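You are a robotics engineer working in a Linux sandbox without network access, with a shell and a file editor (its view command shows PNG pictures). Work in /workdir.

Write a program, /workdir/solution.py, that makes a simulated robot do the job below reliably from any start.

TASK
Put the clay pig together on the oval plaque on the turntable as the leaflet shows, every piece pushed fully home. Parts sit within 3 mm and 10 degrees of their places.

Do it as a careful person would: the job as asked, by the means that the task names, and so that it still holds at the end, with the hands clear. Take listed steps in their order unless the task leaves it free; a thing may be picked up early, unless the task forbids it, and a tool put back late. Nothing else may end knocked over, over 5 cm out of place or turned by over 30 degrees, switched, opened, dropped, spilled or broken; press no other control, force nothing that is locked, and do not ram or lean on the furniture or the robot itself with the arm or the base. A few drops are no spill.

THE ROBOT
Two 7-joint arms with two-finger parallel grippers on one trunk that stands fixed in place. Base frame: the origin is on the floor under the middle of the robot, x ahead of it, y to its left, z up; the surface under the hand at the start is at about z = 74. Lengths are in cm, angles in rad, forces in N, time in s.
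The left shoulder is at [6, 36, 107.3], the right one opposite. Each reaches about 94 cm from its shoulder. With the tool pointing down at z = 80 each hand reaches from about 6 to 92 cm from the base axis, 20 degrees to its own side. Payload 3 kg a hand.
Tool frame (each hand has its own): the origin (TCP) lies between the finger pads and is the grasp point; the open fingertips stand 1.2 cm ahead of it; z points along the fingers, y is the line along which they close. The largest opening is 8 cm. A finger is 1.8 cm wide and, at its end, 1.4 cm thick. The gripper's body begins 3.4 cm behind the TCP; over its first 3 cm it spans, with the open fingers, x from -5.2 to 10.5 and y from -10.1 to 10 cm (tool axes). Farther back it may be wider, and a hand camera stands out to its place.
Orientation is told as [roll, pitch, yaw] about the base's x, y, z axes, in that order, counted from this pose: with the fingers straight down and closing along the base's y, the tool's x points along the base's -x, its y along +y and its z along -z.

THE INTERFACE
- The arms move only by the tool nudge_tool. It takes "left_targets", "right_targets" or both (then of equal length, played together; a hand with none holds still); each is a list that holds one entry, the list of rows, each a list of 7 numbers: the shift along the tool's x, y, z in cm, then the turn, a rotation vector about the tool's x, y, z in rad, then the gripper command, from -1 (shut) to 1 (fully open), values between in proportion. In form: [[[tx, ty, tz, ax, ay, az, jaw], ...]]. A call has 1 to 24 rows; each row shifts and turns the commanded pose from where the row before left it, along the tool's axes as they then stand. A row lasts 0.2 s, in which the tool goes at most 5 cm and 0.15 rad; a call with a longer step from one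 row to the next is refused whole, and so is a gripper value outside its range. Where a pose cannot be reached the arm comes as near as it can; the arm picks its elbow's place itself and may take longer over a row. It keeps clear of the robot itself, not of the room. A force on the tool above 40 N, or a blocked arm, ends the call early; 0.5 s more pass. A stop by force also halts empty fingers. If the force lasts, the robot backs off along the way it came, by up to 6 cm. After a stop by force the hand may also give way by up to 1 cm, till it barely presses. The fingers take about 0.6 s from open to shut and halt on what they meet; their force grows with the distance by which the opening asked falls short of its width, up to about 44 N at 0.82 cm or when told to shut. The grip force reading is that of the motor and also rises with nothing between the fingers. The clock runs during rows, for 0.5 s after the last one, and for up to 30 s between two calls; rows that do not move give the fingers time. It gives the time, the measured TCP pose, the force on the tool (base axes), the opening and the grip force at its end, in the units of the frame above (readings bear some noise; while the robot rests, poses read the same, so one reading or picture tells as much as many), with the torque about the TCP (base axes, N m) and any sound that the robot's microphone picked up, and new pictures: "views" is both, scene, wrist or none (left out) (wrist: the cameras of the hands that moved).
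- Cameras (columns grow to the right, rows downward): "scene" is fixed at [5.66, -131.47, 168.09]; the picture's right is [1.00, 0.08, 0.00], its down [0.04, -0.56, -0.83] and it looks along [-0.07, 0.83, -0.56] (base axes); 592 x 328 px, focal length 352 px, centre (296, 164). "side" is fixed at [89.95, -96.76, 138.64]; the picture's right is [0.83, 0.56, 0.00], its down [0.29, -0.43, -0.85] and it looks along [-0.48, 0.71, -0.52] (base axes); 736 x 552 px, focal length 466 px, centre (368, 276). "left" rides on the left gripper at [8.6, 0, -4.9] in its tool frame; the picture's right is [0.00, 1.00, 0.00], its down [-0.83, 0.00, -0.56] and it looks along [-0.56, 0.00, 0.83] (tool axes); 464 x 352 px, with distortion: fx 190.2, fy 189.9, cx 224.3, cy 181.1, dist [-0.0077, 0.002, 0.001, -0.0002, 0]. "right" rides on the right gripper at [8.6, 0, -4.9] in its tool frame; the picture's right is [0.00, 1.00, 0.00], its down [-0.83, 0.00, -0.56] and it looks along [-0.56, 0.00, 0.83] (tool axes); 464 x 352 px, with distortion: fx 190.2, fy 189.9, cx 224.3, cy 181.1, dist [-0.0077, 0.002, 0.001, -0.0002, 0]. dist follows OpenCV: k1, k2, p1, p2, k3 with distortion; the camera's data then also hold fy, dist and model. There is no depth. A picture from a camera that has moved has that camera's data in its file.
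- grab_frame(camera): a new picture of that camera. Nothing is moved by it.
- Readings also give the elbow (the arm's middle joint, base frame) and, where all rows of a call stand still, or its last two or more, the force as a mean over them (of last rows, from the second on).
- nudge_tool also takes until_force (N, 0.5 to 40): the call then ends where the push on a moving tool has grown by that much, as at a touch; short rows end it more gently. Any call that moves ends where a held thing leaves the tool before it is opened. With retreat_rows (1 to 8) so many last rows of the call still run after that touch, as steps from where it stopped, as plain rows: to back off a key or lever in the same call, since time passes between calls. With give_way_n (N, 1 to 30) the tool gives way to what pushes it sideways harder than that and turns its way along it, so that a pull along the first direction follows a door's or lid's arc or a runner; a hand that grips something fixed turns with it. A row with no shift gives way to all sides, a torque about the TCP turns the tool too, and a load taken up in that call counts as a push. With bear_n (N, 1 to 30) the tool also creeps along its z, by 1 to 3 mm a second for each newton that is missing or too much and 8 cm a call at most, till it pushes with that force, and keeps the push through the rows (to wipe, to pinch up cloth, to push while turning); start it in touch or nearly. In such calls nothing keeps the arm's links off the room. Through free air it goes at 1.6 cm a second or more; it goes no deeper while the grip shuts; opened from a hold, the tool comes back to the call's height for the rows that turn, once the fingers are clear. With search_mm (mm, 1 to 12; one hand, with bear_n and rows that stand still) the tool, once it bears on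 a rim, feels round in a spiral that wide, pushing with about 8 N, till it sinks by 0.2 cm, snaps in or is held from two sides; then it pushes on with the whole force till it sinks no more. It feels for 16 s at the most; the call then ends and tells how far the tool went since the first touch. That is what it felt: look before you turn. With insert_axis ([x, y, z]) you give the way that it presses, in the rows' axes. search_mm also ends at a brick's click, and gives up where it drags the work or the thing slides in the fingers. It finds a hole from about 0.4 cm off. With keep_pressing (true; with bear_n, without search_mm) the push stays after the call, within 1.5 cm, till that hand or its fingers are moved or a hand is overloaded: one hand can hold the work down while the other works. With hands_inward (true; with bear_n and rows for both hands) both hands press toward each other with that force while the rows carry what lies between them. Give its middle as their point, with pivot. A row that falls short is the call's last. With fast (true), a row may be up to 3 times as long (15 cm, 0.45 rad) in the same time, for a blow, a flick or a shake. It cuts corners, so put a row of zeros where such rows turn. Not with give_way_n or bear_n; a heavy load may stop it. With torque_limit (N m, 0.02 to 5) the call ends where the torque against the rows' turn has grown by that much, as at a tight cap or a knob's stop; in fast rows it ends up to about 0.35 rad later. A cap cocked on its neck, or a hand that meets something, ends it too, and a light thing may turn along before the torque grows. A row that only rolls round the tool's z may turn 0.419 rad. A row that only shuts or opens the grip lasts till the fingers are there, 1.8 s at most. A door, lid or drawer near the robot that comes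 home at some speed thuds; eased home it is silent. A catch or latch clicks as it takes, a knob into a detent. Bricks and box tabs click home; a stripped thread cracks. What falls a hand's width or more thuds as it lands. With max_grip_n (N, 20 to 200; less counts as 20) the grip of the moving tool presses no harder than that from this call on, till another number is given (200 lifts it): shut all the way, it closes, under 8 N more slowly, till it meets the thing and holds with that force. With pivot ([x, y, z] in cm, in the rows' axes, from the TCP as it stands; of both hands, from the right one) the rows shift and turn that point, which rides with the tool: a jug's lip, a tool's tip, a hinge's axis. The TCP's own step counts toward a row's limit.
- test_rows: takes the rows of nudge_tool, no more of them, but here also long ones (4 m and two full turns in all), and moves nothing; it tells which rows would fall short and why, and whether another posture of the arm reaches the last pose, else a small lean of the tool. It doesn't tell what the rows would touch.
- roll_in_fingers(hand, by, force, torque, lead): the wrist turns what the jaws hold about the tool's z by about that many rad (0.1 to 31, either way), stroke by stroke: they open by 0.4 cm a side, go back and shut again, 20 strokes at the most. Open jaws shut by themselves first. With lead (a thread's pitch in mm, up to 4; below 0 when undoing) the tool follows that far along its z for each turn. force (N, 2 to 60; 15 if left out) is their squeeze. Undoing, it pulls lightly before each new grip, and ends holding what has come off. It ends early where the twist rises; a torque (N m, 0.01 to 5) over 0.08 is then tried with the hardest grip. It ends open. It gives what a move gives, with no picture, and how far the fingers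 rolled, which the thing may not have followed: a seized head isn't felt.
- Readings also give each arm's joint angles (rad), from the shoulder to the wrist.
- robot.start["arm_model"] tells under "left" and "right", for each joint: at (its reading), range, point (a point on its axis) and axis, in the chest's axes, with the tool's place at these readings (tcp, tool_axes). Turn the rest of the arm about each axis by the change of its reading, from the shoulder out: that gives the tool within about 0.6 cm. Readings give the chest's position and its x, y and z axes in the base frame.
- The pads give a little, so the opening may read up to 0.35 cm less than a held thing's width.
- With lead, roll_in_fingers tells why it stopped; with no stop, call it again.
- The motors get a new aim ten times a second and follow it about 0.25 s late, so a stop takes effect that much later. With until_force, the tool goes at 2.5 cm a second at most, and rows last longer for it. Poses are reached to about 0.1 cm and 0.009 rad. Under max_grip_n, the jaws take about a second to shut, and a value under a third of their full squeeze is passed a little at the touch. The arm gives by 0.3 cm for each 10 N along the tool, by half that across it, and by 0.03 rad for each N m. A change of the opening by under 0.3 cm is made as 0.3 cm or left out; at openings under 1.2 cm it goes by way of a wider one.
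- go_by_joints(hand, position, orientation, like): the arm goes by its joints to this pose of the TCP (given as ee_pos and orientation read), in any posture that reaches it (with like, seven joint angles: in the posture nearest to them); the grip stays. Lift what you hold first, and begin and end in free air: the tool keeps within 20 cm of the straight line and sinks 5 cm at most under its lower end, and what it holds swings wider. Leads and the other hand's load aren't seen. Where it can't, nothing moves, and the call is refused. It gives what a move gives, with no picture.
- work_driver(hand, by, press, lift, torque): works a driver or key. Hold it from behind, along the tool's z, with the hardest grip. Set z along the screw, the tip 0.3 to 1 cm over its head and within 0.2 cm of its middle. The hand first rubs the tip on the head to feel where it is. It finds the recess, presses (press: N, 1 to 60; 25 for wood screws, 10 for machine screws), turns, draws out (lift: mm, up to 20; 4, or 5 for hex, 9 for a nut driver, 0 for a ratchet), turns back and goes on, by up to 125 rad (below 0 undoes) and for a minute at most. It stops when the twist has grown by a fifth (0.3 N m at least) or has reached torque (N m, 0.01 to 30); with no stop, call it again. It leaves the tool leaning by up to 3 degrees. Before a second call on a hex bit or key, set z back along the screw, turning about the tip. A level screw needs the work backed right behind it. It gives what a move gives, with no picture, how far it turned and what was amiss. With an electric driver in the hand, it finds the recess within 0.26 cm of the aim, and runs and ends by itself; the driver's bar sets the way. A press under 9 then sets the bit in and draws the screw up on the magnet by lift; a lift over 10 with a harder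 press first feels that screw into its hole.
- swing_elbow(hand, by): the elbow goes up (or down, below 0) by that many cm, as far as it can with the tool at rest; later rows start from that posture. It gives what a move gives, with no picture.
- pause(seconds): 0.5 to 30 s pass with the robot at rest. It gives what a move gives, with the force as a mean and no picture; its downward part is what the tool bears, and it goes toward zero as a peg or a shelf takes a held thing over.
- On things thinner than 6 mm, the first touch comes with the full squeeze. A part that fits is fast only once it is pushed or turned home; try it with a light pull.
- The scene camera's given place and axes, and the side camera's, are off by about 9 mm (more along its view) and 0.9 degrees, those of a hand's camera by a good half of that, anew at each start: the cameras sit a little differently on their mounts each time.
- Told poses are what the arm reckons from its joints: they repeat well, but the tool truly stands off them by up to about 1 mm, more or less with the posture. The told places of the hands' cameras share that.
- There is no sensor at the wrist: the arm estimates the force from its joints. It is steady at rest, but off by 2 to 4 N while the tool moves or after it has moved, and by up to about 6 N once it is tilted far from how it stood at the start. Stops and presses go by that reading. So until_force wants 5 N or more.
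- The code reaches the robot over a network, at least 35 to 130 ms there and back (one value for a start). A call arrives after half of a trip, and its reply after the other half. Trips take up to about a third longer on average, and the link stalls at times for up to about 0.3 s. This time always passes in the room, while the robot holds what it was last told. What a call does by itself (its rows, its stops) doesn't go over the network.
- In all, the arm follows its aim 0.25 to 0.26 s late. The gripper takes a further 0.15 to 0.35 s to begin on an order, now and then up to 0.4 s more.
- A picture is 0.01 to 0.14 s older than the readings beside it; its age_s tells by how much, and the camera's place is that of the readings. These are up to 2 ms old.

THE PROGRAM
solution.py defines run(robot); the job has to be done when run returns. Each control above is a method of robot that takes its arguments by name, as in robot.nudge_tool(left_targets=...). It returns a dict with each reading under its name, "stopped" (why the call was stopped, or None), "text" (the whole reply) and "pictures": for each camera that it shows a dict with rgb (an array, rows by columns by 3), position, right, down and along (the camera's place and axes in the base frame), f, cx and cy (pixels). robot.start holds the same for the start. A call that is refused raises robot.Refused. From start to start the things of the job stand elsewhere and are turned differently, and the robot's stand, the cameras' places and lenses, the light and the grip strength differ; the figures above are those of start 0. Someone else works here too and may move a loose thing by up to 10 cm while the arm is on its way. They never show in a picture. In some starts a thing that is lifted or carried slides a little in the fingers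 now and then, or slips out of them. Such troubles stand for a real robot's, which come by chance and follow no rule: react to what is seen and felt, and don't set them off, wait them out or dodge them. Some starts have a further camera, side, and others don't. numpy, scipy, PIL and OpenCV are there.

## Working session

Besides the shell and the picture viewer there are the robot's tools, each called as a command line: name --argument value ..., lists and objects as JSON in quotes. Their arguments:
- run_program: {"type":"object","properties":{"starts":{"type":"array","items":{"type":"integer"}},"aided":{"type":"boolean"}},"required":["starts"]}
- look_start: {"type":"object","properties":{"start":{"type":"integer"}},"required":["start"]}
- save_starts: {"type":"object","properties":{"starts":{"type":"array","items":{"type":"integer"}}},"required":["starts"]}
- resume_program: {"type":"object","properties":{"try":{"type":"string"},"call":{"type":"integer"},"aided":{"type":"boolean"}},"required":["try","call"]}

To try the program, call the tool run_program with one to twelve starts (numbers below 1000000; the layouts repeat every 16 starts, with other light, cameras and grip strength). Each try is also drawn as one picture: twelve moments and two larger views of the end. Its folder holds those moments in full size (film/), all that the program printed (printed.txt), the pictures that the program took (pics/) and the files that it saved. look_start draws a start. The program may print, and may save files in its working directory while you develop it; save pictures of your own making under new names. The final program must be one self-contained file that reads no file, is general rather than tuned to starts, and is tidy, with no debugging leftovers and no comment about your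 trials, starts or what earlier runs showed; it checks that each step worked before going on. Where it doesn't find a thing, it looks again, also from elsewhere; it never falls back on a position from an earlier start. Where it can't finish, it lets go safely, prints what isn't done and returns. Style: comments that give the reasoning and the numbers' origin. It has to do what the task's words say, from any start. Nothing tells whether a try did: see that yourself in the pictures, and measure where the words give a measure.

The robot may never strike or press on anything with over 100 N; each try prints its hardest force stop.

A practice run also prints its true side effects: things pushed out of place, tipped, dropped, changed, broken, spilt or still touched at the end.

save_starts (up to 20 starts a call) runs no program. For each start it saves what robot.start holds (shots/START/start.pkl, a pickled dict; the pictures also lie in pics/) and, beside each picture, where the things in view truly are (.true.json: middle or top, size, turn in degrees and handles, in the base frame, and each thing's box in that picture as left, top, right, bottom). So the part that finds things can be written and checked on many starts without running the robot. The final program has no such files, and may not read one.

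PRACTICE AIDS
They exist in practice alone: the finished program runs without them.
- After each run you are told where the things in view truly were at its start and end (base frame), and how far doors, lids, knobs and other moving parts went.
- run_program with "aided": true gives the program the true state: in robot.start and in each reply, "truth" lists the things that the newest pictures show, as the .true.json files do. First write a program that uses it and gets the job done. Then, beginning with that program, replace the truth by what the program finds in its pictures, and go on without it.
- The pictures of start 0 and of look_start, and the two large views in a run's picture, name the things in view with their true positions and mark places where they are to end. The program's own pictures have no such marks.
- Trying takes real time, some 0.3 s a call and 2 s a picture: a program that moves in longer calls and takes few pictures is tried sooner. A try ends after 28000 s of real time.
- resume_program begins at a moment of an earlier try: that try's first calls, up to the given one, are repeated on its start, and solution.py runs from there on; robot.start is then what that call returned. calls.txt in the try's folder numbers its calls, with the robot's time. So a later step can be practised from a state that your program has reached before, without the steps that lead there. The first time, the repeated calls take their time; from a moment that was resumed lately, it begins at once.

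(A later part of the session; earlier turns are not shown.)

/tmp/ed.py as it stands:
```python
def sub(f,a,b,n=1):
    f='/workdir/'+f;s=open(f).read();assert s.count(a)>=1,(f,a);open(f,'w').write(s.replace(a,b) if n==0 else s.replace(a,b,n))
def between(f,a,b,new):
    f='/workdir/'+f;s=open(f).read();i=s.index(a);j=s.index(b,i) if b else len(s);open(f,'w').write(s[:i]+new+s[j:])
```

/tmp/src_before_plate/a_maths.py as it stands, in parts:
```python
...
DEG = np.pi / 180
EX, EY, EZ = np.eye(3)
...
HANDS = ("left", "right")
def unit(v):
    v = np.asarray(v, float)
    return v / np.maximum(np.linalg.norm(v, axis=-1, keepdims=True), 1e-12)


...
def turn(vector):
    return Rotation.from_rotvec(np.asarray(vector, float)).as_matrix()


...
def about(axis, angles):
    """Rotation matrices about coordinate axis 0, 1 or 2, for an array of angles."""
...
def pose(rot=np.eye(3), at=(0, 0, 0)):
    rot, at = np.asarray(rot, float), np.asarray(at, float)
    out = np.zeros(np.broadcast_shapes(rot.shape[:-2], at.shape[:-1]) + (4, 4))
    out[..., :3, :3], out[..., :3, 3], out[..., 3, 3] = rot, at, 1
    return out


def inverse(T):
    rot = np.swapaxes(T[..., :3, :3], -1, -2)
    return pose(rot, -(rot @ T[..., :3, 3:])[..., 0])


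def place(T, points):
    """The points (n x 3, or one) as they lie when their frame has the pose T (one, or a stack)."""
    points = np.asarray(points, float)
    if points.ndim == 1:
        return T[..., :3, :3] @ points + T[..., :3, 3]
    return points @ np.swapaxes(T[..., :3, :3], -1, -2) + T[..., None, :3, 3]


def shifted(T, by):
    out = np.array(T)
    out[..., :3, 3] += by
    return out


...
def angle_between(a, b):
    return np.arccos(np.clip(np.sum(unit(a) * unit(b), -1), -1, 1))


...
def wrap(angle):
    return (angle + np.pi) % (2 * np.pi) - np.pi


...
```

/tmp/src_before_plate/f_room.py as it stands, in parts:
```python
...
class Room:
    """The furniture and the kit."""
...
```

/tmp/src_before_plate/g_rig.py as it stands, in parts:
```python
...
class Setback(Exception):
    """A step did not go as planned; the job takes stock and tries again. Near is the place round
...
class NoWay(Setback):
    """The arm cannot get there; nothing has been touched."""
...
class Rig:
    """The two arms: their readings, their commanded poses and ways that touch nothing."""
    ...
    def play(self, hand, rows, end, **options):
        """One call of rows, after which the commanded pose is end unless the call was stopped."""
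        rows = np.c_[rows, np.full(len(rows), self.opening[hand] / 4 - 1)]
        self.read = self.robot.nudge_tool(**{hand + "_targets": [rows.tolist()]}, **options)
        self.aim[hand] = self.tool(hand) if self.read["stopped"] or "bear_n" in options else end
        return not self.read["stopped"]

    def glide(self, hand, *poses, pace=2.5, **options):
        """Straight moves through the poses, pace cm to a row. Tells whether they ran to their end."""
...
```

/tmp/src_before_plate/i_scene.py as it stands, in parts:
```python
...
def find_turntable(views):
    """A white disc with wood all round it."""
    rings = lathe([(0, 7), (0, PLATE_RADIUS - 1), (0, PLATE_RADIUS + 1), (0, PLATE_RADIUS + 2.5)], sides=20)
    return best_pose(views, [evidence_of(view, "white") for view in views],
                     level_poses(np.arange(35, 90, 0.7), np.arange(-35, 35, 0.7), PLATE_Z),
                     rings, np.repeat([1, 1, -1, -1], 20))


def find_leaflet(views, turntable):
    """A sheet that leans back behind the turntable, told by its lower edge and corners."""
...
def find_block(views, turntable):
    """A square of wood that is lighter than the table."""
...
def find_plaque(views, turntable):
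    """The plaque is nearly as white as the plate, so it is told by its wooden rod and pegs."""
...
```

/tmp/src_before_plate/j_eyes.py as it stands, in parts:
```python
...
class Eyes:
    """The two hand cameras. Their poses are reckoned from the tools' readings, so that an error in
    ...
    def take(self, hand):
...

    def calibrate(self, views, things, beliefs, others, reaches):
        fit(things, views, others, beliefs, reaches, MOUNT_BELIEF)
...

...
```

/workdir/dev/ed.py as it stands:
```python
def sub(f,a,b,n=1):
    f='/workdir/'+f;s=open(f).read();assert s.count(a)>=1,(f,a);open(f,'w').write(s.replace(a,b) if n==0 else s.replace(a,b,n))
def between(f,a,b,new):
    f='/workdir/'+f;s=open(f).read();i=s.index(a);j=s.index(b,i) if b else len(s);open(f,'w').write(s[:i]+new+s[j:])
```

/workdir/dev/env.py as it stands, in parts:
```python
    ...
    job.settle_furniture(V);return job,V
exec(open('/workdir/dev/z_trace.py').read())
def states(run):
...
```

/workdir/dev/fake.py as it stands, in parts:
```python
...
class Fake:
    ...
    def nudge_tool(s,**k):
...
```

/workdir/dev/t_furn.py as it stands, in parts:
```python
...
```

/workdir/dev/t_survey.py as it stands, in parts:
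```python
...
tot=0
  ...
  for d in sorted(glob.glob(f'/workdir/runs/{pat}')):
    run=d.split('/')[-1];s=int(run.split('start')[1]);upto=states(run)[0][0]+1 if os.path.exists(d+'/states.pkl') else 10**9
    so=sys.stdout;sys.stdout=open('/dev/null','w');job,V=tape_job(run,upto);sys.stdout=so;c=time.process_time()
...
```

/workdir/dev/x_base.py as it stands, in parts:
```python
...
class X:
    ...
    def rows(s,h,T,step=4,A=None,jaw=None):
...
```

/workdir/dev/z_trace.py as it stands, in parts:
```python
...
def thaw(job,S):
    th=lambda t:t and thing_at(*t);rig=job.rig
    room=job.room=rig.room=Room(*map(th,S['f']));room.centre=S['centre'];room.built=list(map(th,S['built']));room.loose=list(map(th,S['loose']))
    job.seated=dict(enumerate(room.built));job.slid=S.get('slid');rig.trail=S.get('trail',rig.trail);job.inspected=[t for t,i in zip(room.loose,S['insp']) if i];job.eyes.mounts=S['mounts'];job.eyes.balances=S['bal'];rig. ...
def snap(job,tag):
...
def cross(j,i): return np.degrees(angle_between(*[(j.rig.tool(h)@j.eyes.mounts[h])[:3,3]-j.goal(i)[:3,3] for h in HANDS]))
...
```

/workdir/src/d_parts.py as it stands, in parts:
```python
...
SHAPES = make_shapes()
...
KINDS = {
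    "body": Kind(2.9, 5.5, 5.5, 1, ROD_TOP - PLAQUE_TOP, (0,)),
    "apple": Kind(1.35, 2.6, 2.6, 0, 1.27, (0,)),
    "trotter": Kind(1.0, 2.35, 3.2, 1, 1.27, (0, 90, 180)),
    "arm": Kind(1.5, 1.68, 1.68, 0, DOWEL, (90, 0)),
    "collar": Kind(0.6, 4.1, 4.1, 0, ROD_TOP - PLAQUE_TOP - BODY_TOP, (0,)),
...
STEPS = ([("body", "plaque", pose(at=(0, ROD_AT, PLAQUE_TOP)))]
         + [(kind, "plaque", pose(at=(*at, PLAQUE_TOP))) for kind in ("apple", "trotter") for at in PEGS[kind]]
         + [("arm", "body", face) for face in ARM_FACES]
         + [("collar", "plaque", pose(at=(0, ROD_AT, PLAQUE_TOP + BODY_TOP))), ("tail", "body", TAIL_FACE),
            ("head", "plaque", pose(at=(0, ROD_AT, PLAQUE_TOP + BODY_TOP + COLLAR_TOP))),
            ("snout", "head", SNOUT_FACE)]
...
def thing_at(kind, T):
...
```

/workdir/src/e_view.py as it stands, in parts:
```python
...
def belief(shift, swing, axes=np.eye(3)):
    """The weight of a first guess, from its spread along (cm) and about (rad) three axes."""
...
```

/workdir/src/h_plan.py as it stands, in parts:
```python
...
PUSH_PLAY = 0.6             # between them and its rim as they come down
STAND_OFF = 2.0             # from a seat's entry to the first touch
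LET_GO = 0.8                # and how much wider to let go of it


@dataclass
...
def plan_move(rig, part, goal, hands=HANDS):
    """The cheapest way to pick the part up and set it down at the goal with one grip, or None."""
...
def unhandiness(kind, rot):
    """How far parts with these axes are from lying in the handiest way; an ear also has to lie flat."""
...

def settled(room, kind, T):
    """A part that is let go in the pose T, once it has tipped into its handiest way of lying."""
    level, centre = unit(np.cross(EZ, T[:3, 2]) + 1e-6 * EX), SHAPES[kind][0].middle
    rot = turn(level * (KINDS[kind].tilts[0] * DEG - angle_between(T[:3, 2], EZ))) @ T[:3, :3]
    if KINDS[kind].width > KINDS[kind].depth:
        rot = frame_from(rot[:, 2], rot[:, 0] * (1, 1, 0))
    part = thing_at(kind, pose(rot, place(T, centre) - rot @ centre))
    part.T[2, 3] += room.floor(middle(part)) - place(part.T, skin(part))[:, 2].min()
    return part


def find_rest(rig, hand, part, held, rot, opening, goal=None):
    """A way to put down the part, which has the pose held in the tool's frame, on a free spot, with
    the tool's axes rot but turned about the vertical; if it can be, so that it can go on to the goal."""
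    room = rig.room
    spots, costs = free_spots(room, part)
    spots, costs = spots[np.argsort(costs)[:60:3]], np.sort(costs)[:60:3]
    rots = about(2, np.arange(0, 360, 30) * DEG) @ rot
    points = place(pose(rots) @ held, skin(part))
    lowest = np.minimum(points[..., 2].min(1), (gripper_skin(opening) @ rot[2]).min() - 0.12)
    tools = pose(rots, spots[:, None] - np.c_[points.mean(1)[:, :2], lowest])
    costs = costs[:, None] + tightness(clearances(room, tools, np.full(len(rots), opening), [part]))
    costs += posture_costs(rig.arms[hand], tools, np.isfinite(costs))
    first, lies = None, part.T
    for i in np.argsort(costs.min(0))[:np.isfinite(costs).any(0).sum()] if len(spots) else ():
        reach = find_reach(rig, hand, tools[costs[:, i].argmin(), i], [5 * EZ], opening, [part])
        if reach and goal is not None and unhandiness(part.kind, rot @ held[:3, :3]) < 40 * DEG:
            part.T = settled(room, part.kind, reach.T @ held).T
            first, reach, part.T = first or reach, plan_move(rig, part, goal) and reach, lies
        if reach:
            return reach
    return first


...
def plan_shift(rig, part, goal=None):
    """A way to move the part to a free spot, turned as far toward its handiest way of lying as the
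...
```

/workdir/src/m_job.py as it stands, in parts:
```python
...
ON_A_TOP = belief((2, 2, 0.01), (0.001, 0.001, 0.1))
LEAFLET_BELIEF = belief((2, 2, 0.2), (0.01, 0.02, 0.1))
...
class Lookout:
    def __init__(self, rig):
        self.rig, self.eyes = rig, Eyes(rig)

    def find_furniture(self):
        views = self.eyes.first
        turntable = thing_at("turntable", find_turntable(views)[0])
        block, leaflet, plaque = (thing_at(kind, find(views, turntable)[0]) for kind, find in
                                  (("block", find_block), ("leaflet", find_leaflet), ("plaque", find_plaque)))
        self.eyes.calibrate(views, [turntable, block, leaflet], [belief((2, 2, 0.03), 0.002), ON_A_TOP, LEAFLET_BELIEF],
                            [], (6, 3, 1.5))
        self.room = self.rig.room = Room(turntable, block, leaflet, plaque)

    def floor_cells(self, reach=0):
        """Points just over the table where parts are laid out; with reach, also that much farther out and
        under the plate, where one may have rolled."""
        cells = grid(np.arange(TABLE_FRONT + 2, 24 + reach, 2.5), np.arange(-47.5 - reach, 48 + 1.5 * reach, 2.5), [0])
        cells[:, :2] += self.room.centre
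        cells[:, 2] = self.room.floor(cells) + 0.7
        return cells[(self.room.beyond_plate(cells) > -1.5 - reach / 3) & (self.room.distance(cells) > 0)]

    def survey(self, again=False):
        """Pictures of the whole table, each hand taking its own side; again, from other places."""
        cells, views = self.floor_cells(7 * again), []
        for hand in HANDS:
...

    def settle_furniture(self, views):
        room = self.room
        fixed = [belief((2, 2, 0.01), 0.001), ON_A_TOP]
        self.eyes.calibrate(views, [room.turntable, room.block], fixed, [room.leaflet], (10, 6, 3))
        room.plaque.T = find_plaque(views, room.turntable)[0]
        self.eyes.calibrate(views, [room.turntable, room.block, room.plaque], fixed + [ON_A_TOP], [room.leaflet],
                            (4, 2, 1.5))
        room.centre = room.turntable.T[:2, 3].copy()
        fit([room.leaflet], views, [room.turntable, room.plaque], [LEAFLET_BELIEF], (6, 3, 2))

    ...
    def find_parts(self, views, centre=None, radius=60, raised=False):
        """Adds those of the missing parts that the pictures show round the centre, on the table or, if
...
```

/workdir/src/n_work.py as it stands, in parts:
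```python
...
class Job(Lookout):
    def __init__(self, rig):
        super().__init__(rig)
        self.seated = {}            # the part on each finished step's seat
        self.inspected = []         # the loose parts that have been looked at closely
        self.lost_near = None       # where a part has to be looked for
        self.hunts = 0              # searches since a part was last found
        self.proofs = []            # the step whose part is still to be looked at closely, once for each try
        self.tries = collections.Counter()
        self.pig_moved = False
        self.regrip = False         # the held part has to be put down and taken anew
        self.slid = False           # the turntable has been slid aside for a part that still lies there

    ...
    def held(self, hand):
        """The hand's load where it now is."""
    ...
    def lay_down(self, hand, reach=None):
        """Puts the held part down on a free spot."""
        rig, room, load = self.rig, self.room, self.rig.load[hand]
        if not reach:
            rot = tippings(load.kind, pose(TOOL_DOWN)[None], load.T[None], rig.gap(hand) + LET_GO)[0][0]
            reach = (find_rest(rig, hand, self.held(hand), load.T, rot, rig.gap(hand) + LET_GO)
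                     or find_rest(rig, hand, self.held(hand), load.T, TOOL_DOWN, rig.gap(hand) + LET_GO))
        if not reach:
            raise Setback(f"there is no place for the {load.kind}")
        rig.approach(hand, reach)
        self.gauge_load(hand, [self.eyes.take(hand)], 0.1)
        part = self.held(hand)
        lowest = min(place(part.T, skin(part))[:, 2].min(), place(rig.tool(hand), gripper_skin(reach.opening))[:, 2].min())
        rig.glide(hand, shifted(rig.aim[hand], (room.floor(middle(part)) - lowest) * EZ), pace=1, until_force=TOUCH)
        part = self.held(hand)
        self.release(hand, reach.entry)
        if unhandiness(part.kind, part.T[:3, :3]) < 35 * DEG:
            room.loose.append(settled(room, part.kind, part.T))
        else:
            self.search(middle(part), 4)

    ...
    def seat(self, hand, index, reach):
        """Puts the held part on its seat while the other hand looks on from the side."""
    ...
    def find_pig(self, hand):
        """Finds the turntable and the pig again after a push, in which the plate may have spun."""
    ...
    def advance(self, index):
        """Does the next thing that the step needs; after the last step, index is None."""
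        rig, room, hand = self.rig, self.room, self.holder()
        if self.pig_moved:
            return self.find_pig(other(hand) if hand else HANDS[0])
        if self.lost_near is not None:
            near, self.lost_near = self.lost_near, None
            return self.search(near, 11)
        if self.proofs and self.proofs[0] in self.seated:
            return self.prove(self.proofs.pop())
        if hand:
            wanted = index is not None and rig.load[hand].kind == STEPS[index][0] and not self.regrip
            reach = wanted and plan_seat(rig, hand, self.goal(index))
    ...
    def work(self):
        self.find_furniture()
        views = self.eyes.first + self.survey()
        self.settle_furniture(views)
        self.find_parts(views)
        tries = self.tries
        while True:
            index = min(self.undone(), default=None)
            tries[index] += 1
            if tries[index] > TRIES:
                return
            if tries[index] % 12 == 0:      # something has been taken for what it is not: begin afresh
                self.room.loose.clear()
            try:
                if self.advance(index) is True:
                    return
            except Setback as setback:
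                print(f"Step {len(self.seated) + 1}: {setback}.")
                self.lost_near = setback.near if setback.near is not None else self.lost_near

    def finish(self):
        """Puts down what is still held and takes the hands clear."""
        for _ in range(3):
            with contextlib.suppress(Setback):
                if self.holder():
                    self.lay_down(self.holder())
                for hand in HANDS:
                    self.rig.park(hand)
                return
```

```bash
cd /workdir && export OPENBLAS_NUM_THREADS=1 && cat > /tmp/e.py <<'EOF'
exec(open('/workdir/dev/ed.py').read())
f='src/m_job.py'
between(f,'''    def __init__(self, rig):''','''    def floor_cells''','''    def __init__(self, rig):
        self.rig, self.eyes, self.room = rig, Eyes(rig), None

    def find_furniture(self):
        """Finds the large things in the first pictures; if these do not show them, in more from higher up."""
        rig, views = self.rig, self.eyes.first
        for _ in range(3):
            T, score = find_turntable(views)
            turntable = thing_at("turntable", T)
            (block, on_block), (leaflet, on_leaflet) = find_block(views, turntable), find_leaflet(views, turntable)
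            if min(score, on_block, on_leaflet) > 0.25 * len(views):    # a picture that shows one whole gives 0.9
                block, leaflet = thing_at("block", block), thing_at("leaflet", leaflet)
                plaque = thing_at("plaque", find_plaque(views, turntable)[0])
                self.eyes.calibrate(views, [turntable, block, leaflet],
                                    [belief((2, 2, 0.03), 0.002), ON_A_TOP, LEAFLET_BELIEF], [], (6, 3, 1.5))
                self.room = rig.room = Room(turntable, block, leaflet, plaque)
                return
            for hand in HANDS:
                rig.glide(hand, shifted(rig.aim[hand], 6 * EZ - 3 * EX))
                views.append(self.eyes.take(hand))
        raise Setback("the turntable, the block and the leaflet are not all to be seen")

''')
sub(f,'''    def settle_furniture(self, views):''','''    def take_stock(self):
        views = self.eyes.first + self.survey()
        self.settle_furniture(views)
        self.find_parts(views)

    def settle_furniture(self, views):''')
f='src/n_work.py'
sub(f,'''        self.pig_moved = False
        self.regrip''','''        self.surveyed = self.pig_moved = False
        self.regrip''')
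sub(f,'''        if self.pig_moved:
            return self.find_pig(''','''        if not self.surveyed:
            self.take_stock()
            self.surveyed = True
        if self.pig_moved:
            return self.find_pig(''')
between(f,'''        views = self.eyes.first + self.survey()''','''        tries = self.tries''','')
sub(f,'''        for _ in range(3):
            with contextlib.suppress(Setback):''','''        for _ in range(3 if self.room else 0):
            with contextlib.suppress(Setback):''')
sub('src/g_rig.py','''        self.read = self.robot.nudge_tool(**{hand + "_targets": [rows.tolist()]}, **options)
''','''        try:
            self.read = self.robot.nudge_tool(**{hand + "_targets": [rows.tolist()]}, **options)
        except self.robot.Refused as refusal:
            raise NoWay(f"the robot refused a move: {refusal}")
''')
EOF
python3 /tmp/e.py; cat > src/x_run.py <<'EOF'

def run(robot):
    job = Job(Rig(robot))
    try:
        job.work()
    except Setback as setback:
        print(f"Cannot begin: {setback}.")
    finally:
        job.finish()
        undone = [STEPS[index][0] for index in job.undone()]
        print("Not on the pig: " + ", ".join(undone) + "." if undone else "The pig is together.")
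EOF
tail -32 src/n_work.py; python3 dev/t_furn.py | head -3
```

```text
    def undone(self):
        return [index for index in range(len(STEPS)) if index not in self.seated]

    def work(self):
        self.find_furniture()
        tries = self.tries
        while True:
            index = min(self.undone(), default=None)
            tries[index] += 1
            if tries[index] > TRIES:
                return
            if tries[index] % 12 == 0:      # something has been taken for what it is not: begin afresh
                self.room.loose.clear()
            try:
                if self.advance(index) is True:
                    return
            except Setback as setback:
                print(f"Step {len(self.seated) + 1}: {setback}.")
                self.lost_near = setback.near if setback.near is not None else self.lost_near

    def finish(self):
        """Puts down what is still held and takes the hands clear."""
        for _ in range(3 if self.room else 0):
            with contextlib.suppress(Setback):
                if self.holder():
                    self.lay_down(self.holder())
                for hand in HANDS:
                    self.rig.park(hand)
                return


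0 [1.63 1.4  1.3  1.25] err tt 0.4 bl 0.6/-0 lf 0.6/0 pq 0.3/2 [ 48.  29. 114.] [ 53. -15. 113.] [65.  0.]
1 [1.46 1.   1.65 0.58] err tt 0.3 bl 0.4/-0 lf 0.4/-0 pq 0.2/-2 [ 49.  25. 109.] [ 52. -23. 111.] [ 55. -10.]
2 [1.72 1.14 1.72 0.84] err tt 0.2 bl 0.1/0 lf 0.1/-0 pq 0.6/-2 [ 60.  17. 115.] [ 59. -34. 110.] [ 60. -10.]
```

```bash
cd /workdir && export OPENBLAS_NUM_THREADS=1 && cat > /tmp/e.py <<'EOF'
exec(open('/workdir/dev/ed.py').read())
f='src/n_work.py'
sub(f,'''        self.surveyed = self.pig_moved = False''','''        self.pig_moved = False''')
sub(f,'''            self.take_stock()
            self.surveyed = True
''','''            return self.take_stock()
''')
f='src/m_job.py'
sub(f,'''        self.rig, self.eyes, self.room = rig, Eyes(rig), None
''','''        self.rig, self.eyes, self.room = rig, Eyes(rig), None
        self.surveyed = False
''')
sub(f,'''        self.find_parts(views)

    def settle''','''        self.find_parts(views)
        self.surveyed = True

    def settle''')
sub('dev/z_trace.py',"job.seated=dict(enumerate(room.built));","job.surveyed=True;job.seated=dict(enumerate(room.built));")
sub('dev/t_survey.py',"states(run)[0][0]+1","[x[0] for x in states(run) if x[0]][0]+1")
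EOF
python3 /tmp/e.py; cat > build_final <<'EOF'
#!/bin/bash
cd /workdir; cat src/*.py > solution.py
EOF
chmod +x build_final; head -3 src/a_maths.py; LIMIT=400 python3 dev/t_off.py 3 && tail -1 runs/000_off3_/log.txt; ./build_x e13
```

```text
import collections
import contextlib
import functools
END 3 490 17
```

```bash
cd /workdir && ./offlog 3 | cut -c1-700; grep -v "^#" runs/000_off3_/log.txt | tail -30 | cut -c1-200
```

```text
3:  body x68 apple x105 trotter x115 trotter PROV sh:l22.2 lay sh:l19.5 lay sh:l19.8 lay sh:l18.2 lay sh:l18.4 lay sh:l17.7 lay sh:l18.2 lay <END 3 490 17> 

   refit trotter 0.91 100 v2 0.0s
   confirm trotter [86.67 11.96 75.22] [ 0.81 -0.59  0.  ] 
   plan_move 0.1s None
-- make_room [3]
   plan_shift 0.4s left trotter c17.7 w3.3 op4.9 pick el72/az-26/cam-26 c1.1 seat el36/az-26/cam-26 c1.8
   refit trotter 0.91 100 v1 0.0s
   confirm trotter [86.67 11.96 75.22] [ 0.81 -0.59  0.  ] 
   refit trotter 0.91 100 v1 0.0s
   load [-1.32 -0.15  0.57] [0.94 0.17 0.3 ] 
-- lay_down ['left']
   refit trotter 0.91 100 v1 0.0s
   load [-1.32 -0.15  0.57] [0.94 0.17 0.3 ] 
-- search [array([86.67, 11.95, 75.43]), 4]
== step 3 trotter call 273 t 433
-- inspect ['trotter']
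   refit trotter 0.91 100 v2 0.0s
   refit trotter 0.91 100 v2 0.0s
   confirm trotter [86.67 11.95 75.23] [ 0.78 -0.62  0.  ] 
   plan_move 0.1s None
-- make_room [3]
   plan_shift 0.4s left trotter c18.2 w3.3 op4.9 pick el72/az-29/cam-29 c1.3 seat el36/az-29/cam-29 c1.6
   refit trotter 0.91 100 v1 0.0s
   confirm trotter [86.67 11.95 75.23] [ 0.78 -0.62  0.  ] 
   refit trotter 0.91 100 v1 0.0s
   load [-1.32 -0.15  0.56] [0.94 0.17 0.3 ] 
-- lay_down ['left']
   refit trotter 0.91 100 v1 0.0s
   load [-1.32 -0.15  0.56] [0.94 0.17 0.3 ] 
-- search [array([86.66, 11.96, 75.44]), 4]
END 3 490 17
```

```bash
cd /workdir && export OPENBLAS_NUM_THREADS=1 && cat > /tmp/e.py <<'EOF'
exec(open('/workdir/dev/ed.py').read())
f='src/h_plan.py'
between(f,'''def settled(room''','''    part = thing_at(kind, pose(rot, place(T, centre)''','''def settled(room, kind, T):
    """A part that is let go in the pose T, once it has tipped into its handiest way of lying or, from
    further off, into the nearest one."""
    size, centre, tilt = KINDS[kind], SHAPES[kind][0].middle, angle_between(T[:3, 2], EZ) / DEG
    rest = size.tilts[0] if abs(tilt - size.tilts[0]) < TIPS_OVER / DEG else min(size.tilts[-2:], key=lambda a: abs(a - tilt))
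    rot = turn(unit(np.cross(EZ, T[:3, 2]) + 1e-6 * EX) * (rest - tilt) * DEG) @ T[:3, :3]
    if size.width != size.depth and rest == 90:         # an oval rolls onto its flatter side
        rot = rot @ about(2, wrap(2 * np.arctan2(rot[2, 1], rot[2, 0]) + np.pi * (1 - size.long_axis)) / 2)
''')
sub(f,'''LET_GO = 0.8 ''','''TIPS_OVER = 35 * DEG        # a part that is let go no further than this off a way of lying falls into it
LET_GO = 0.8 ''')
sub(f,'''STAND_OFF = 2.0             # from a seat's entry to the first touch
TIPS_OVER = 35 * DEG        # a part that is let go no further than this off a way of lying falls into it
LET_GO = 0.8                # and how much wider to let go of it
''','''STAND_OFF = 2.0             # from a seat's entry to the first touch
LET_GO = 0.8                # how much wider than a part the fingers open to let go of it
TIPS_OVER = 35 * DEG        # a part that is let go no further than this off a way of lying falls into it
''')
sub(f,'''        if reach and goal is not None and unhandiness(part.kind, rot @ held[:3, :3]) < 40 * DEG:
            part.T = settled(room, part.kind, reach.T @ held).T
            first, reach, part.T = first or reach, plan_move(rig, part, goal) and reach, lies
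''','''        if reach and goal is not None:
            part.T = settled(room, part.kind, reach.T @ held).T
            first, reach, part.T = first or reach, leads_on(rig, part, goal) and reach, lies
''')
sub(f,'''def find_rest(''','''def leads_on(rig, part, goal):
    """Whether the part can go to the goal as it lies or, if it lies badly, can be tipped a good way back."""
    off = unhandiness(part.kind, part.T[:3, :3])
    if off < TIPS_OVER:
        return plan_move(rig, part, goal)
    plan = plan_shift(rig, part)
    return plan and unhandiness(part.kind, (plan.seat.T @ inverse(plan.pick.T) @ part.T)[:3, :3]) < off - 60 * DEG


def find_rest(''')
sub('src/n_work.py',"part.T[:3, :3]) < 35 * DEG:","part.T[:3, :3]) < TIPS_OVER:")
EOF
python3 /tmp/e.py; (LIMIT=500 python3 dev/t_off.py 3 2 &  LIMIT=500 python3 dev/t_off.py 1 9; wait); ./offlog 3 2 1 9 | cut -c1-700
```

```text
3:  body x68 apple x105 trotter x115 trotter PROV sh:l19.1 sh:l14.6 sh:l15.5 sh:l12.1 sh:l22.2 lay sh:l12.5 lay x117 arm PROV x100 arm sh:r10.1 lay x115 collar w- x55 tail x95 head x109 snout x46 ear PROV x141 ear sh:r5.3 lay x50 hat x107 end look_ <END 13 860 94> 

2:  body x68 apple x105 trotter x115 trotter PROV sh:l12.9 sh:l17.1 sh:l15.8 sh:l18.0 sh:l15.5 sh:l11.2 sh:l24.9 lay sh:l8.6 lay x116 arm PROV w- w- x62 arm sh:- sh:r7.5 sh:- sh:r7.1 lay sh:r9.1 lay w- w- w- w- x28 collar w- w- x110 tail sh:r5.0 lay x114 head x109 snout x101 ear PROV x141 ear sh:r10.6 lay x50 hat x107 end look_ <END 13 908 133> 

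1:  body x68 apple x105 trotter w- x68 trotter PROV sh:l15.0 sh:l13.7 sh:l15.0 sh:l9.5 sh:l20.2 lay sh:l6.7 lay w- x103 arm PROV x52 arm x42 collar x105 tail x114 head x114 snout x96 ear PROV x114 ear sh:r8.8 lay x50 hat x41 end look_ <END 13 858 93> 

9:  body x68 apple x115 trotter x115 trotter PROV sh:l3.4 lay x116 arm PROV sh:r4.2 lay x99 arm sh:r3.7 lay x120 collar w- x55 tail x79 head x108 snout sh:r9.8 lay x86 ear PROV sh:r8.7 lay sh:r6.3 lay x118 ear sh:r8.7 w- <Step 12: there is no free way> sh:r8.7 w- <Step 12: there is no free way> sh:r8.7 lay x50 hat x123 end look_ <END 13 961 133> 
```

```bash
cd /workdir && export OPENBLAS_NUM_THREADS=1 && cat > /tmp/e.py <<'EOF'
exec(open('/workdir/dev/ed.py').read())
f='src/h_plan.py'
between(f,'''    """A part that is let go in the pose T, once''','''    rot = turn(unit(np.cross(EZ, T[:3, 2])''','''    """A part that is let go in the pose T, once it has tipped into the nearest way of lying. In doubt, by up
    to 10 degrees, that is not the handiest one."""
    size, centre, tilt = KINDS[kind], SHAPES[kind][0].middle, angle_between(T[:3, 2], EZ) / DEG
    rest = min(size.tilts, key=lambda way: abs(way - tilt) + 20 * (way == size.tilts[0]))
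''')
EOF
python3 /tmp/e.py; LIMIT=500 python3 dev/t_off.py 3; ./offlog 3 | cut -c1-300; ./build_x e13
```

```text
3:  body x68 apple x105 trotter x115 trotter PROV sh:l19.1 sh:l14.6 sh:l15.5 sh:l12.1 sh:l22.2 lay sh:l12.5 lay x117 arm PROV x100 arm sh:r10.1 lay x115 collar w- x55 tail x95 head x109 snout x46 ear PROV x141 ear sh:r5.3 lay x50 hat x107 end look_ <END 13 860 104> 
```

run_program --starts '[5,8,9,3]' --aided true

```text
start 5: the program ran to its end; ended at 1635 s after 1048 calls; force stops 0; side effects: pig snout on the floor; picture: runs/023_start5/film.png
truly, at the start (base frame, cm): clay arm middle [54.7, -53.1, 75.7], turned -68.0 degrees; clay arm middle [68.2, -53.4, 75.7], turned 14.0 degrees; curly clay tail middle [76.5, -43.6, 75.6], turned 20.0 degrees; clay pig body middle [72.1, 13.0, 77.6], turned -90.0 degrees; clay collar middle [57.0, 24.9, 75.4], turned 60.0 degrees; clay snout middle [49.6, -25.9, 76.2], turned 108.0 degrees; pointed clay hat middle [60.3, -50.1, 76.9], turned 2.0 degrees; clay ear middle [54.3, -33.1, 75.5], turned -6.0 degrees; clay ear middle [74.9, -31.4, 75.5], turned 117.0 degrees; clay pig head middle [72.1, 24.0, 77.2], turned -90.0 degrees; clay trotter middle [75.9, 3.5, 75.9], turned -151.0 degrees; clay trotter middle [50.9, 4.0, 75.9], turned 105.0 degrees; clay apple middle [64.9, 14.7, 76.1], turned 0.0 degrees; dowel block middle [64.1, -38.0, 75.8], turned -90.0 degrees; oval clay plaque middle [65.1, -10.0, 85.9], turned -90.0 degrees; figure turntable plate middle [65.1, -10.0, 80.3], turned to -0.0 degrees (shut 0.0, open 360.0)
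truly, at the end (base frame, cm): clay arm middle [64.2, -12.3, 86.1], turned -50.0 degrees; clay arm middle [64.1, -7.6, 86.1], turned 42.0 degrees; curly clay tail middle [69.4, -9.9, 84.4], turned 102.0 degrees; clay pig body middle [66.4, -10.0, 85.0], turned -89.0 degrees; clay collar middle [66.4, -9.9, 88.3], turned 71.0 degrees; clay snout middle [71.3, 47.3, 1.3], turned 63.0 degrees; pointed clay hat middle [60.3, -50.1, 76.9], turned 2.0 degrees; clay ear middle [54.3, -33.1, 75.5], turned -6.0 degrees; clay ear middle [74.9, -31.4, 75.5], turned 117.0 degrees; clay pig head middle [66.5, -9.9, 91.2], turned -90.0 degrees; clay trotter middle [61.7, -12.6, 83.3], turned -88.0 degrees; clay trotter middle [61.6, -7.3, 83.3], turned -89.0 degrees; clay apple middle [65.2, -15.6, 83.5], turned 10.0 degrees; dowel block middle [64.1, -38.0, 75.8], turned -90.0 degrees; oval clay plaque middle [65.2, -9.9, 85.9], turned -89.0 degrees
truly, parts that move: figure turntable plate turns from 0 (shut) to 360 (open) degrees: -0 at the start, -2.5 to 3.8 on the way, 0.4 at the end

start 8: the program ran to its end; ended at 1661 s after 1027 calls; force stops 0; side effects: none; picture: runs/023_start8/film.png
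truly, at the start (base frame, cm): clay arm middle [74.5, -40.8, 75.7], turned 177.0 degrees; clay arm middle [68.7, -35.9, 75.7], turned 159.0 degrees; curly clay tail middle [45.4, -30.4, 75.6], turned -40.0 degrees; clay pig body middle [67.1, 13.0, 77.6], turned -90.0 degrees; clay collar middle [66.8, 33.5, 75.4], turned -36.0 degrees; clay snout middle [59.5, -26.8, 76.2], turned -173.0 degrees; pointed clay hat middle [70.3, -27.3, 76.9], turned -138.0 degrees; clay ear middle [52.5, -49.3, 75.5], turned -78.0 degrees; clay ear middle [57.1, -50.5, 75.5], turned 107.0 degrees; clay pig head middle [67.1, 24.0, 77.2], turned -90.0 degrees; clay trotter middle [49.3, 29.5, 75.9], turned 108.0 degrees; clay trotter middle [45.5, 0.1, 75.9], turned 37.0 degrees; clay apple middle [47.7, 10.2, 76.1], turned -70.0 degrees; dowel block middle [59.1, -38.0, 75.8], turned -90.0 degrees; oval clay plaque middle [60.1, -10.0, 85.9], turned -90.0 degrees; figure turntable plate middle [60.1, -10.0, 80.3], turned to -0.0 degrees (shut 0.0, open 360.0)
truly, at the end (base frame, cm): clay arm middle [60.1, -8.1, 86.1], turned -151.0 degrees; clay arm middle [59.1, -12.7, 86.1], turned -53.0 degrees; curly clay tail middle [10.9, 17.1, 5.3], turned -173.0 degrees; clay pig body middle [61.8, -10.8, 85.0], turned -102.0 degrees; clay collar middle [61.8, -10.8, 88.3], turned -70.0 degrees; clay snout middle [63.8, -28.0, 76.2], turned -40.0 degrees; pointed clay hat middle [72.0, -30.2, 75.8], turned -158.0 degrees; clay ear middle [52.7, -49.4, 75.5], turned -78.0 degrees; clay ear middle [57.3, -50.5, 75.5], turned 107.0 degrees; clay pig head middle [67.2, 24.0, 77.2], turned -90.0 degrees; clay trotter middle [57.8, -7.1, 83.3], turned -106.0 degrees; clay trotter middle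 [56.5, -12.1, 83.3], turned -106.0 degrees; clay apple middle [59.1, -16.0, 83.5], turned -165.0 degrees; dowel block middle [59.3, -38.0, 75.8], turned -90.0 degrees; oval clay plaque middle [60.6, -10.5, 85.9], turned -105.0 degrees; figure turntable plate middle [60.2, -10.0, 80.3], turned to -14.3 degrees (shut 0.0, open 360.0)
truly, parts that move: figure turntable plate turns from 0 (shut) to 360 (open) degrees: -0 at the start, -14.3 to 0.5 on the way, -14.3 at the end

start 9: the program ran to its end; ended at 2717 s after 1517 calls; force stops 0; side effects: none; picture: runs/023_start9/film.png
truly, at the start (base frame, cm): clay arm middle [46.2, -42.0, 75.7], turned -178.0 degrees; clay arm middle [74.8, -33.6, 75.7], turned 156.0 degrees; curly clay tail middle [42.7, -40.1, 75.7], turned -139.0 degrees; clay pig body middle [67.1, 13.0, 77.6], turned -90.0 degrees; clay collar middle [43.9, 21.4, 75.4], turned 159.0 degrees; clay snout middle [51.3, -50.8, 76.2], turned -92.0 degrees; pointed clay hat middle [69.4, -39.2, 76.9], turned 59.0 degrees; clay ear middle [59.0, -48.3, 75.5], turned 148.0 degrees; clay ear middle [53.3, -26.6, 75.5], turned -112.0 degrees; clay pig head middle [67.1, 24.0, 77.2], turned -90.0 degrees; clay trotter middle [75.2, 25.7, 75.9], turned -107.0 degrees; clay trotter middle [42.7, 8.9, 75.6], turned 96.0 degrees; clay apple middle [72.2, 2.4, 76.1], turned -13.0 degrees; oval clay plaque middle [60.1, -10.0, 85.9], turned -90.0 degrees; figure turntable plate middle [60.1, -10.0, 80.3], turned to 0.0 degrees (shut 0.0, open 360.0); dowel block middle [59.1, -38.0, 75.8], turned -90.0 degrees
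truly, at the end (base frame, cm): clay arm middle [59.1, -7.6, 86.1], turned 10.0 degrees; clay arm middle [59.4, -12.3, 86.1], turned -48.0 degrees; curly clay tail middle [64.5, -9.7, 84.4], turned 82.0 degrees; clay pig body middle [61.4, -9.8, 85.0], turned -87.0 degrees; clay collar middle [61.4, -9.8, 88.3], turned 163.0 degrees; clay snout middle [97.2, 26.1, 75.1], turned -114.0 degrees; pointed clay hat middle [69.4, -39.2, 76.9], turned 59.0 degrees; clay ear middle [59.0, -48.3, 75.5], turned 148.0 degrees; clay ear middle [53.3, -26.6, 75.5], turned -112.0 degrees; clay pig head middle [61.5, -9.8, 91.2], turned -87.0 degrees; clay trotter middle [56.8, -12.7, 83.3], turned -89.0 degrees; clay trotter middle [56.5, -7.4, 83.3], turned -87.0 degrees; clay apple middle [60.6, -15.6, 83.5], turned -171.0 degrees; dowel block middle [59.1, -38.0, 75.8], turned -90.0 degrees; oval clay plaque middle [60.3, -9.9, 85.9], turned -87.0 degrees; figure turntable plate middle [60.1, -10.0, 80.3], turned to 2.9 degrees (shut 0.0, open 360.0)
truly, parts that move: figure turntable plate turns from 0 (shut) to 360 (open) degrees: 0 at the start, -0.1 to 7.2 on the way, 2.9 at the end

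start 3: the program ran to its end; ended at 1434 s after 957 calls; force stops 0; side effects: none; picture: runs/023_start3/film.png
truly, at the start (base frame, cm): clay arm middle [60.9, -50.3, 75.7], turned 77.0 degrees; clay arm middle [62.5, -27.0, 75.7], turned -61.0 degrees; curly clay tail middle [68.1, -49.9, 75.6], turned 161.0 degrees; clay pig body middle [67.1, 13.0, 77.6], turned -90.0 degrees; clay collar middle [52.5, 28.9, 75.4], turned -89.0 degrees; clay snout middle [56.2, -52.4, 76.2], turned 110.0 degrees; pointed clay hat middle [47.7, -25.9, 76.9], turned 38.0 degrees; clay ear middle [73.3, -27.4, 75.5], turned 13.0 degrees; clay ear middle [47.0, -33.3, 75.5], turned -83.0 degrees; clay pig head middle [67.1, 24.0, 77.2], turned -90.0 degrees; clay trotter middle [76.5, 20.6, 75.9], turned -24.0 degrees; clay trotter middle [82.1, 5.0, 75.2], turned 115.0 degrees; clay apple middle [50.8, 7.3, 76.1], turned 6.0 degrees; oval clay plaque middle [60.1, -10.0, 85.9], turned -90.0 degrees; figure turntable plate middle [60.1, -10.0, 80.3], turned to 0.0 degrees (shut 0.0, open 360.0); dowel block middle [59.1, -38.0, 75.8], turned -90.0 degrees
truly, at the end (base frame, cm): clay arm middle [59.5, -8.1, 86.1], turned -143.0 degrees; clay arm middle [59.1, -12.8, 86.2], turned -46.0 degrees; curly clay tail middle [82.7, -5.5, 75.6], turned 85.0 degrees; clay pig body middle [61.5, -10.6, 85.0], turned -94.0 degrees; clay collar middle [61.6, -10.6, 88.3], turned 14.0 degrees; clay snout middle [56.2, -52.4, 76.2], turned 110.0 degrees; pointed clay hat middle [44.8, -28.6, 75.8], turned -88.0 degrees; clay ear middle [73.3, -27.4, 75.5], turned 13.0 degrees; clay ear middle [47.0, -33.3, 75.5], turned -83.0 degrees; clay pig head middle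 [67.1, 24.0, 77.2], turned -90.0 degrees; clay trotter middle [56.7, -8.0, 83.3], turned -91.0 degrees; clay trotter middle [56.7, -13.2, 83.3], turned -90.0 degrees; clay apple middle [60.3, -16.3, 83.5], turned -63.0 degrees; dowel block middle [59.1, -38.0, 75.8], turned -90.0 degrees; oval clay plaque middle [60.3, -10.6, 85.9], turned -90.0 degrees; figure turntable plate middle [60.1, -10.0, 80.3], turned to -0.7 degrees (shut 0.0, open 360.0)
truly, parts that move: figure turntable plate turns from 0 (shut) to 360 (open) degrees: 0 at the start, -7.8 to 2.6 on the way, -0.7 at the end
```

```bash
cd /workdir; for s in 5 8; do echo "--- $s"; ./lg 023_start$s | sed 's/<Step INJECT drop at/<INJ/g; s/the [a-z]* slipped out/slip/g' | cut -c1-1300; done
```

```text
--- 5

body@0: parts @42 insp mo:l4.0 @55 se:c1.0 x68**** v504/2 ok [-1 -1 0] 0d
apple@77: insp mo:l3.3 @89 se:c1.1 <INJ [65.33 -0.47 86.69]> <Step 2: slip> @92 sear parts['apple'] @100 PLATE parts @112 insp mo:l3.4 @125 se:c1.3 x106**** v620/1 ok [0 -1 1] 0d
trotter@150: insp insp mo:- mo:- make mo:r5.2 sh:l5.7 lay @175 insp mo:- mo:r5.2 <Step 3: the trotter is not where it was seen> @188 sear parts @194 insp mo:- mo:l5.1 @207 se:c0.9 <INJ [71.23 -5.65 87.3]> <Step 3: slip> @212 sear parts['trotter'] @235 mo:- make mo:- mo:l9.7 sh:l6.0 layF @251 insp mo:l8.5 @265 se:c1.8 x113**** v133/0 ok [-1 0 0] 0d
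trotter@291: PROV @296 PLATE parts @308 insp mo:- make mo:l5.6 sh:r11.2 lay @329 insp mo:- make sh:l13.7 sh:l9.5 sh:l26.4 lay sear parts @357 insp mo:- make sh:l9.5 sh:l25.1 layF sear parts @380 insp mo:l9.6 @394 se:c3.1 <INJ [56.28 -13.8 85.66]> <Step 4: slip> @400 sear parts['trotter'] @411 PLATE parts @423 insp mo:r6.4 @439 se:c1.8 x111**** v135/0 ok [-1 0 0] 0d
arm@462: PROV @466 insp insp mo:r8.1 mo:r7.5 @483 se:c0.6 <INJ [74.78 -13.92 87.38]> <Step 5: slip> @487 sear parts['arm'] @494 mo:r8.1 @501 se:c0.6 x78***** v42/0 ok [1 -2 0] 6d
arm@526: PLATE parts @536 insp mo:- make mo:- mo:- mo:- mo:- mo:l7.5 sh:r7.0 lay @563 insp mo:l7.6 @576 se:c0.8 <INJ [56.39 -5.8 86.15]> <Step 6: slip> @580 sear parts['arm'] @592 PLATE parts @604 insp mo:r7.1 @619 se:c0.8 way_2.2s_None way_2.4s_None way_2.2s_None way_2.1s_None x36****** v0/0 v28/0 ok [-1 -2 1] 6d
collar@652: insp mo:l5.7 @666 se:c0.4 <INJ [54.16 -9.74 87.58]> <Step 7: slip> @670 sear parts['collar'] @680 PLATE parts @691 insp mo:r5.7 @703 se:c0.3 way_1.9s_None way_1.7s_None way_1.9s_None x47**** v711/3 ok [1 0 0] 0d
tail@727: insp mo:r10.6 @739 se:c0.6 <INJ [75.93 -11.61 85.87]> <Step 8: slip> @743 sear parts['tail'] @753 PLATE parts @764 insp mo:r9.4 @780 se:c0.9 x114***** v0/0 v29/2 ok [0 1 0] 6d
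head@808: insp mo:l0.6 @821 se:c0.3 x99**** v1756/7 ok [0 1 0] 0d
snout@843: insp Nr0 Nr0 Nr0 Nr0 mo:l5.8 Nl2 @859 se:c2.1 <INJ [59.56 -3.8 87.12]> !#863 heard: thud! !#864 heard: thud! <Step 10: slip> @864 sear parts['snout'] @877 PLATE parts['snout'] @893 parts['snout'] @933 PLATE parts['snout'] @950 parts['snout'] @990 PLATE parts['snout'] @1005 parts['snout'] @1047
FINAL body [1 0 0] 0d | apple [0 -1 1] 0d | trotter [0 1 0] 0d | trotter [0 1 0] 0d | arm [0 -2 0] 8d | arm [-1 -2 2] 6d | collar [0 0 0] 0d | tail [0 1 -1] 6d | head [0 1 0] 0d <END 9 1635.2 305.867544196>
--- 8

body@0: parts @46 insp mo:l4.2 @59 se:c0.6 x69***** v462/4 ok [0 1 0] 0d
apple@84: insp mo:l3.1 @96 se:c0.8 <INJ [55.63 -1.69 86.19]> <Step 2: slip> @100 sear parts['apple'] @111 PLATE parts @123 insp mo:l3.2 @136 se:c0.9 x106**** v606/1 ok [1 0 1] 0d
trotter@158: insp insp mo:l5.1 mo:l7.8 @180 se:c1.1 <INJ [54.12 -3.42 86.97]> <Step 3: slip> @185 sear parts['trotter'] @200 mo:l7.8 @209 se:c1.3 x120**** v144/1 ok [0 1 0] 0d
trotter@235: PROV @240 PLATE parts @251 insp mo:- make sh:l9.5 sh:r21.9 lay sear parts @281 insp mo:- make sh:l9.5 sh:l24.9 layF sear parts @305 insp mo:l10.5 @320 se:c4.1 <INJ [56.26 -3.26 86.78]> <Step 4: slip> @326 sear parts['trotter'] @337 PLATE parts @349 insp mo:- make mo:l5.7 sh:r12.3 <Step 4: the trotter is not where it was seen> @360 sear parts['trotter'] @370 PLATE parts @383 parts['trotter'] @431 PLATE parts @442 insp mo:- make mo:l5.7 sh:l9.3 layF @466 insp mo:- make sh:l9.5 sh:l25.0 lay sear parts @490 insp mo:- make sh:l9.5 sh:l25.1 lay sear parts @514 insp mo:- make sh:l9.5 sh:l25.2 lay sear parts @539 insp mo:l10.7 @554 se:c4.1 x120**** v140/8 ok [1 0 0] 0d
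arm@577: PROV @584 insp insp mo:r7.5 mo:- @600 se:c0.7 <INJ [58.64 -20.31 86.54]> <Step 5: slip> @603 sear parts['arm'] @611 mo:- make mo:- mo:- mo:r7.7 sh:r7.6 lay @624 insp mo:r7.7 @636 se:c0.8 way_2.1s_None x71***** v0/0 v34/0 ok [1 -2 1] 8d
arm@669: PLATE parts @679 insp mo:r10.4 @692 se:c1.3 <INJ [64.98 -19.03 87.81]> <Step 6: slip> @695 sear parts @703 insp mo:r7.4 @716 se:c0.8 x121********* v19/0 ok [-2 -1 1] 6d
collar@756: insp mo:l5.7 @770 se:c0.4 <INJ [58.63 0.28 86.26]> <Step 7: slip> @774 sear parts['collar'] @783 PLATE parts @795 insp mo:r5.7 @808 se:c0.3 x52**** v683/2 ok [-1 -1 0] 0d
tail@830: insp mo:r10.0 @843 se:c0.4 <INJ [52.03 -14.58 86.61]> !#845 heard: thud! <Step 8: slip> @846 sear parts['tail'] @858 PLATE parts['tail'] @869 parts['tail'] @918 PLATE parts['tail'] @929 parts['tail'] @969 PLATE parts['tail'] @979 parts['tail'] @1025
FINAL body [0 0 0] 0d | apple [0 0 1] 0d | trotter [0 1 0] 0d | trotter [1 0 0] 0d | arm [1 -2 1] 8d | arm [0 -2 0] 6d | collar [0 0 0] 0d <END 7 1661.1 295.836061871>
```

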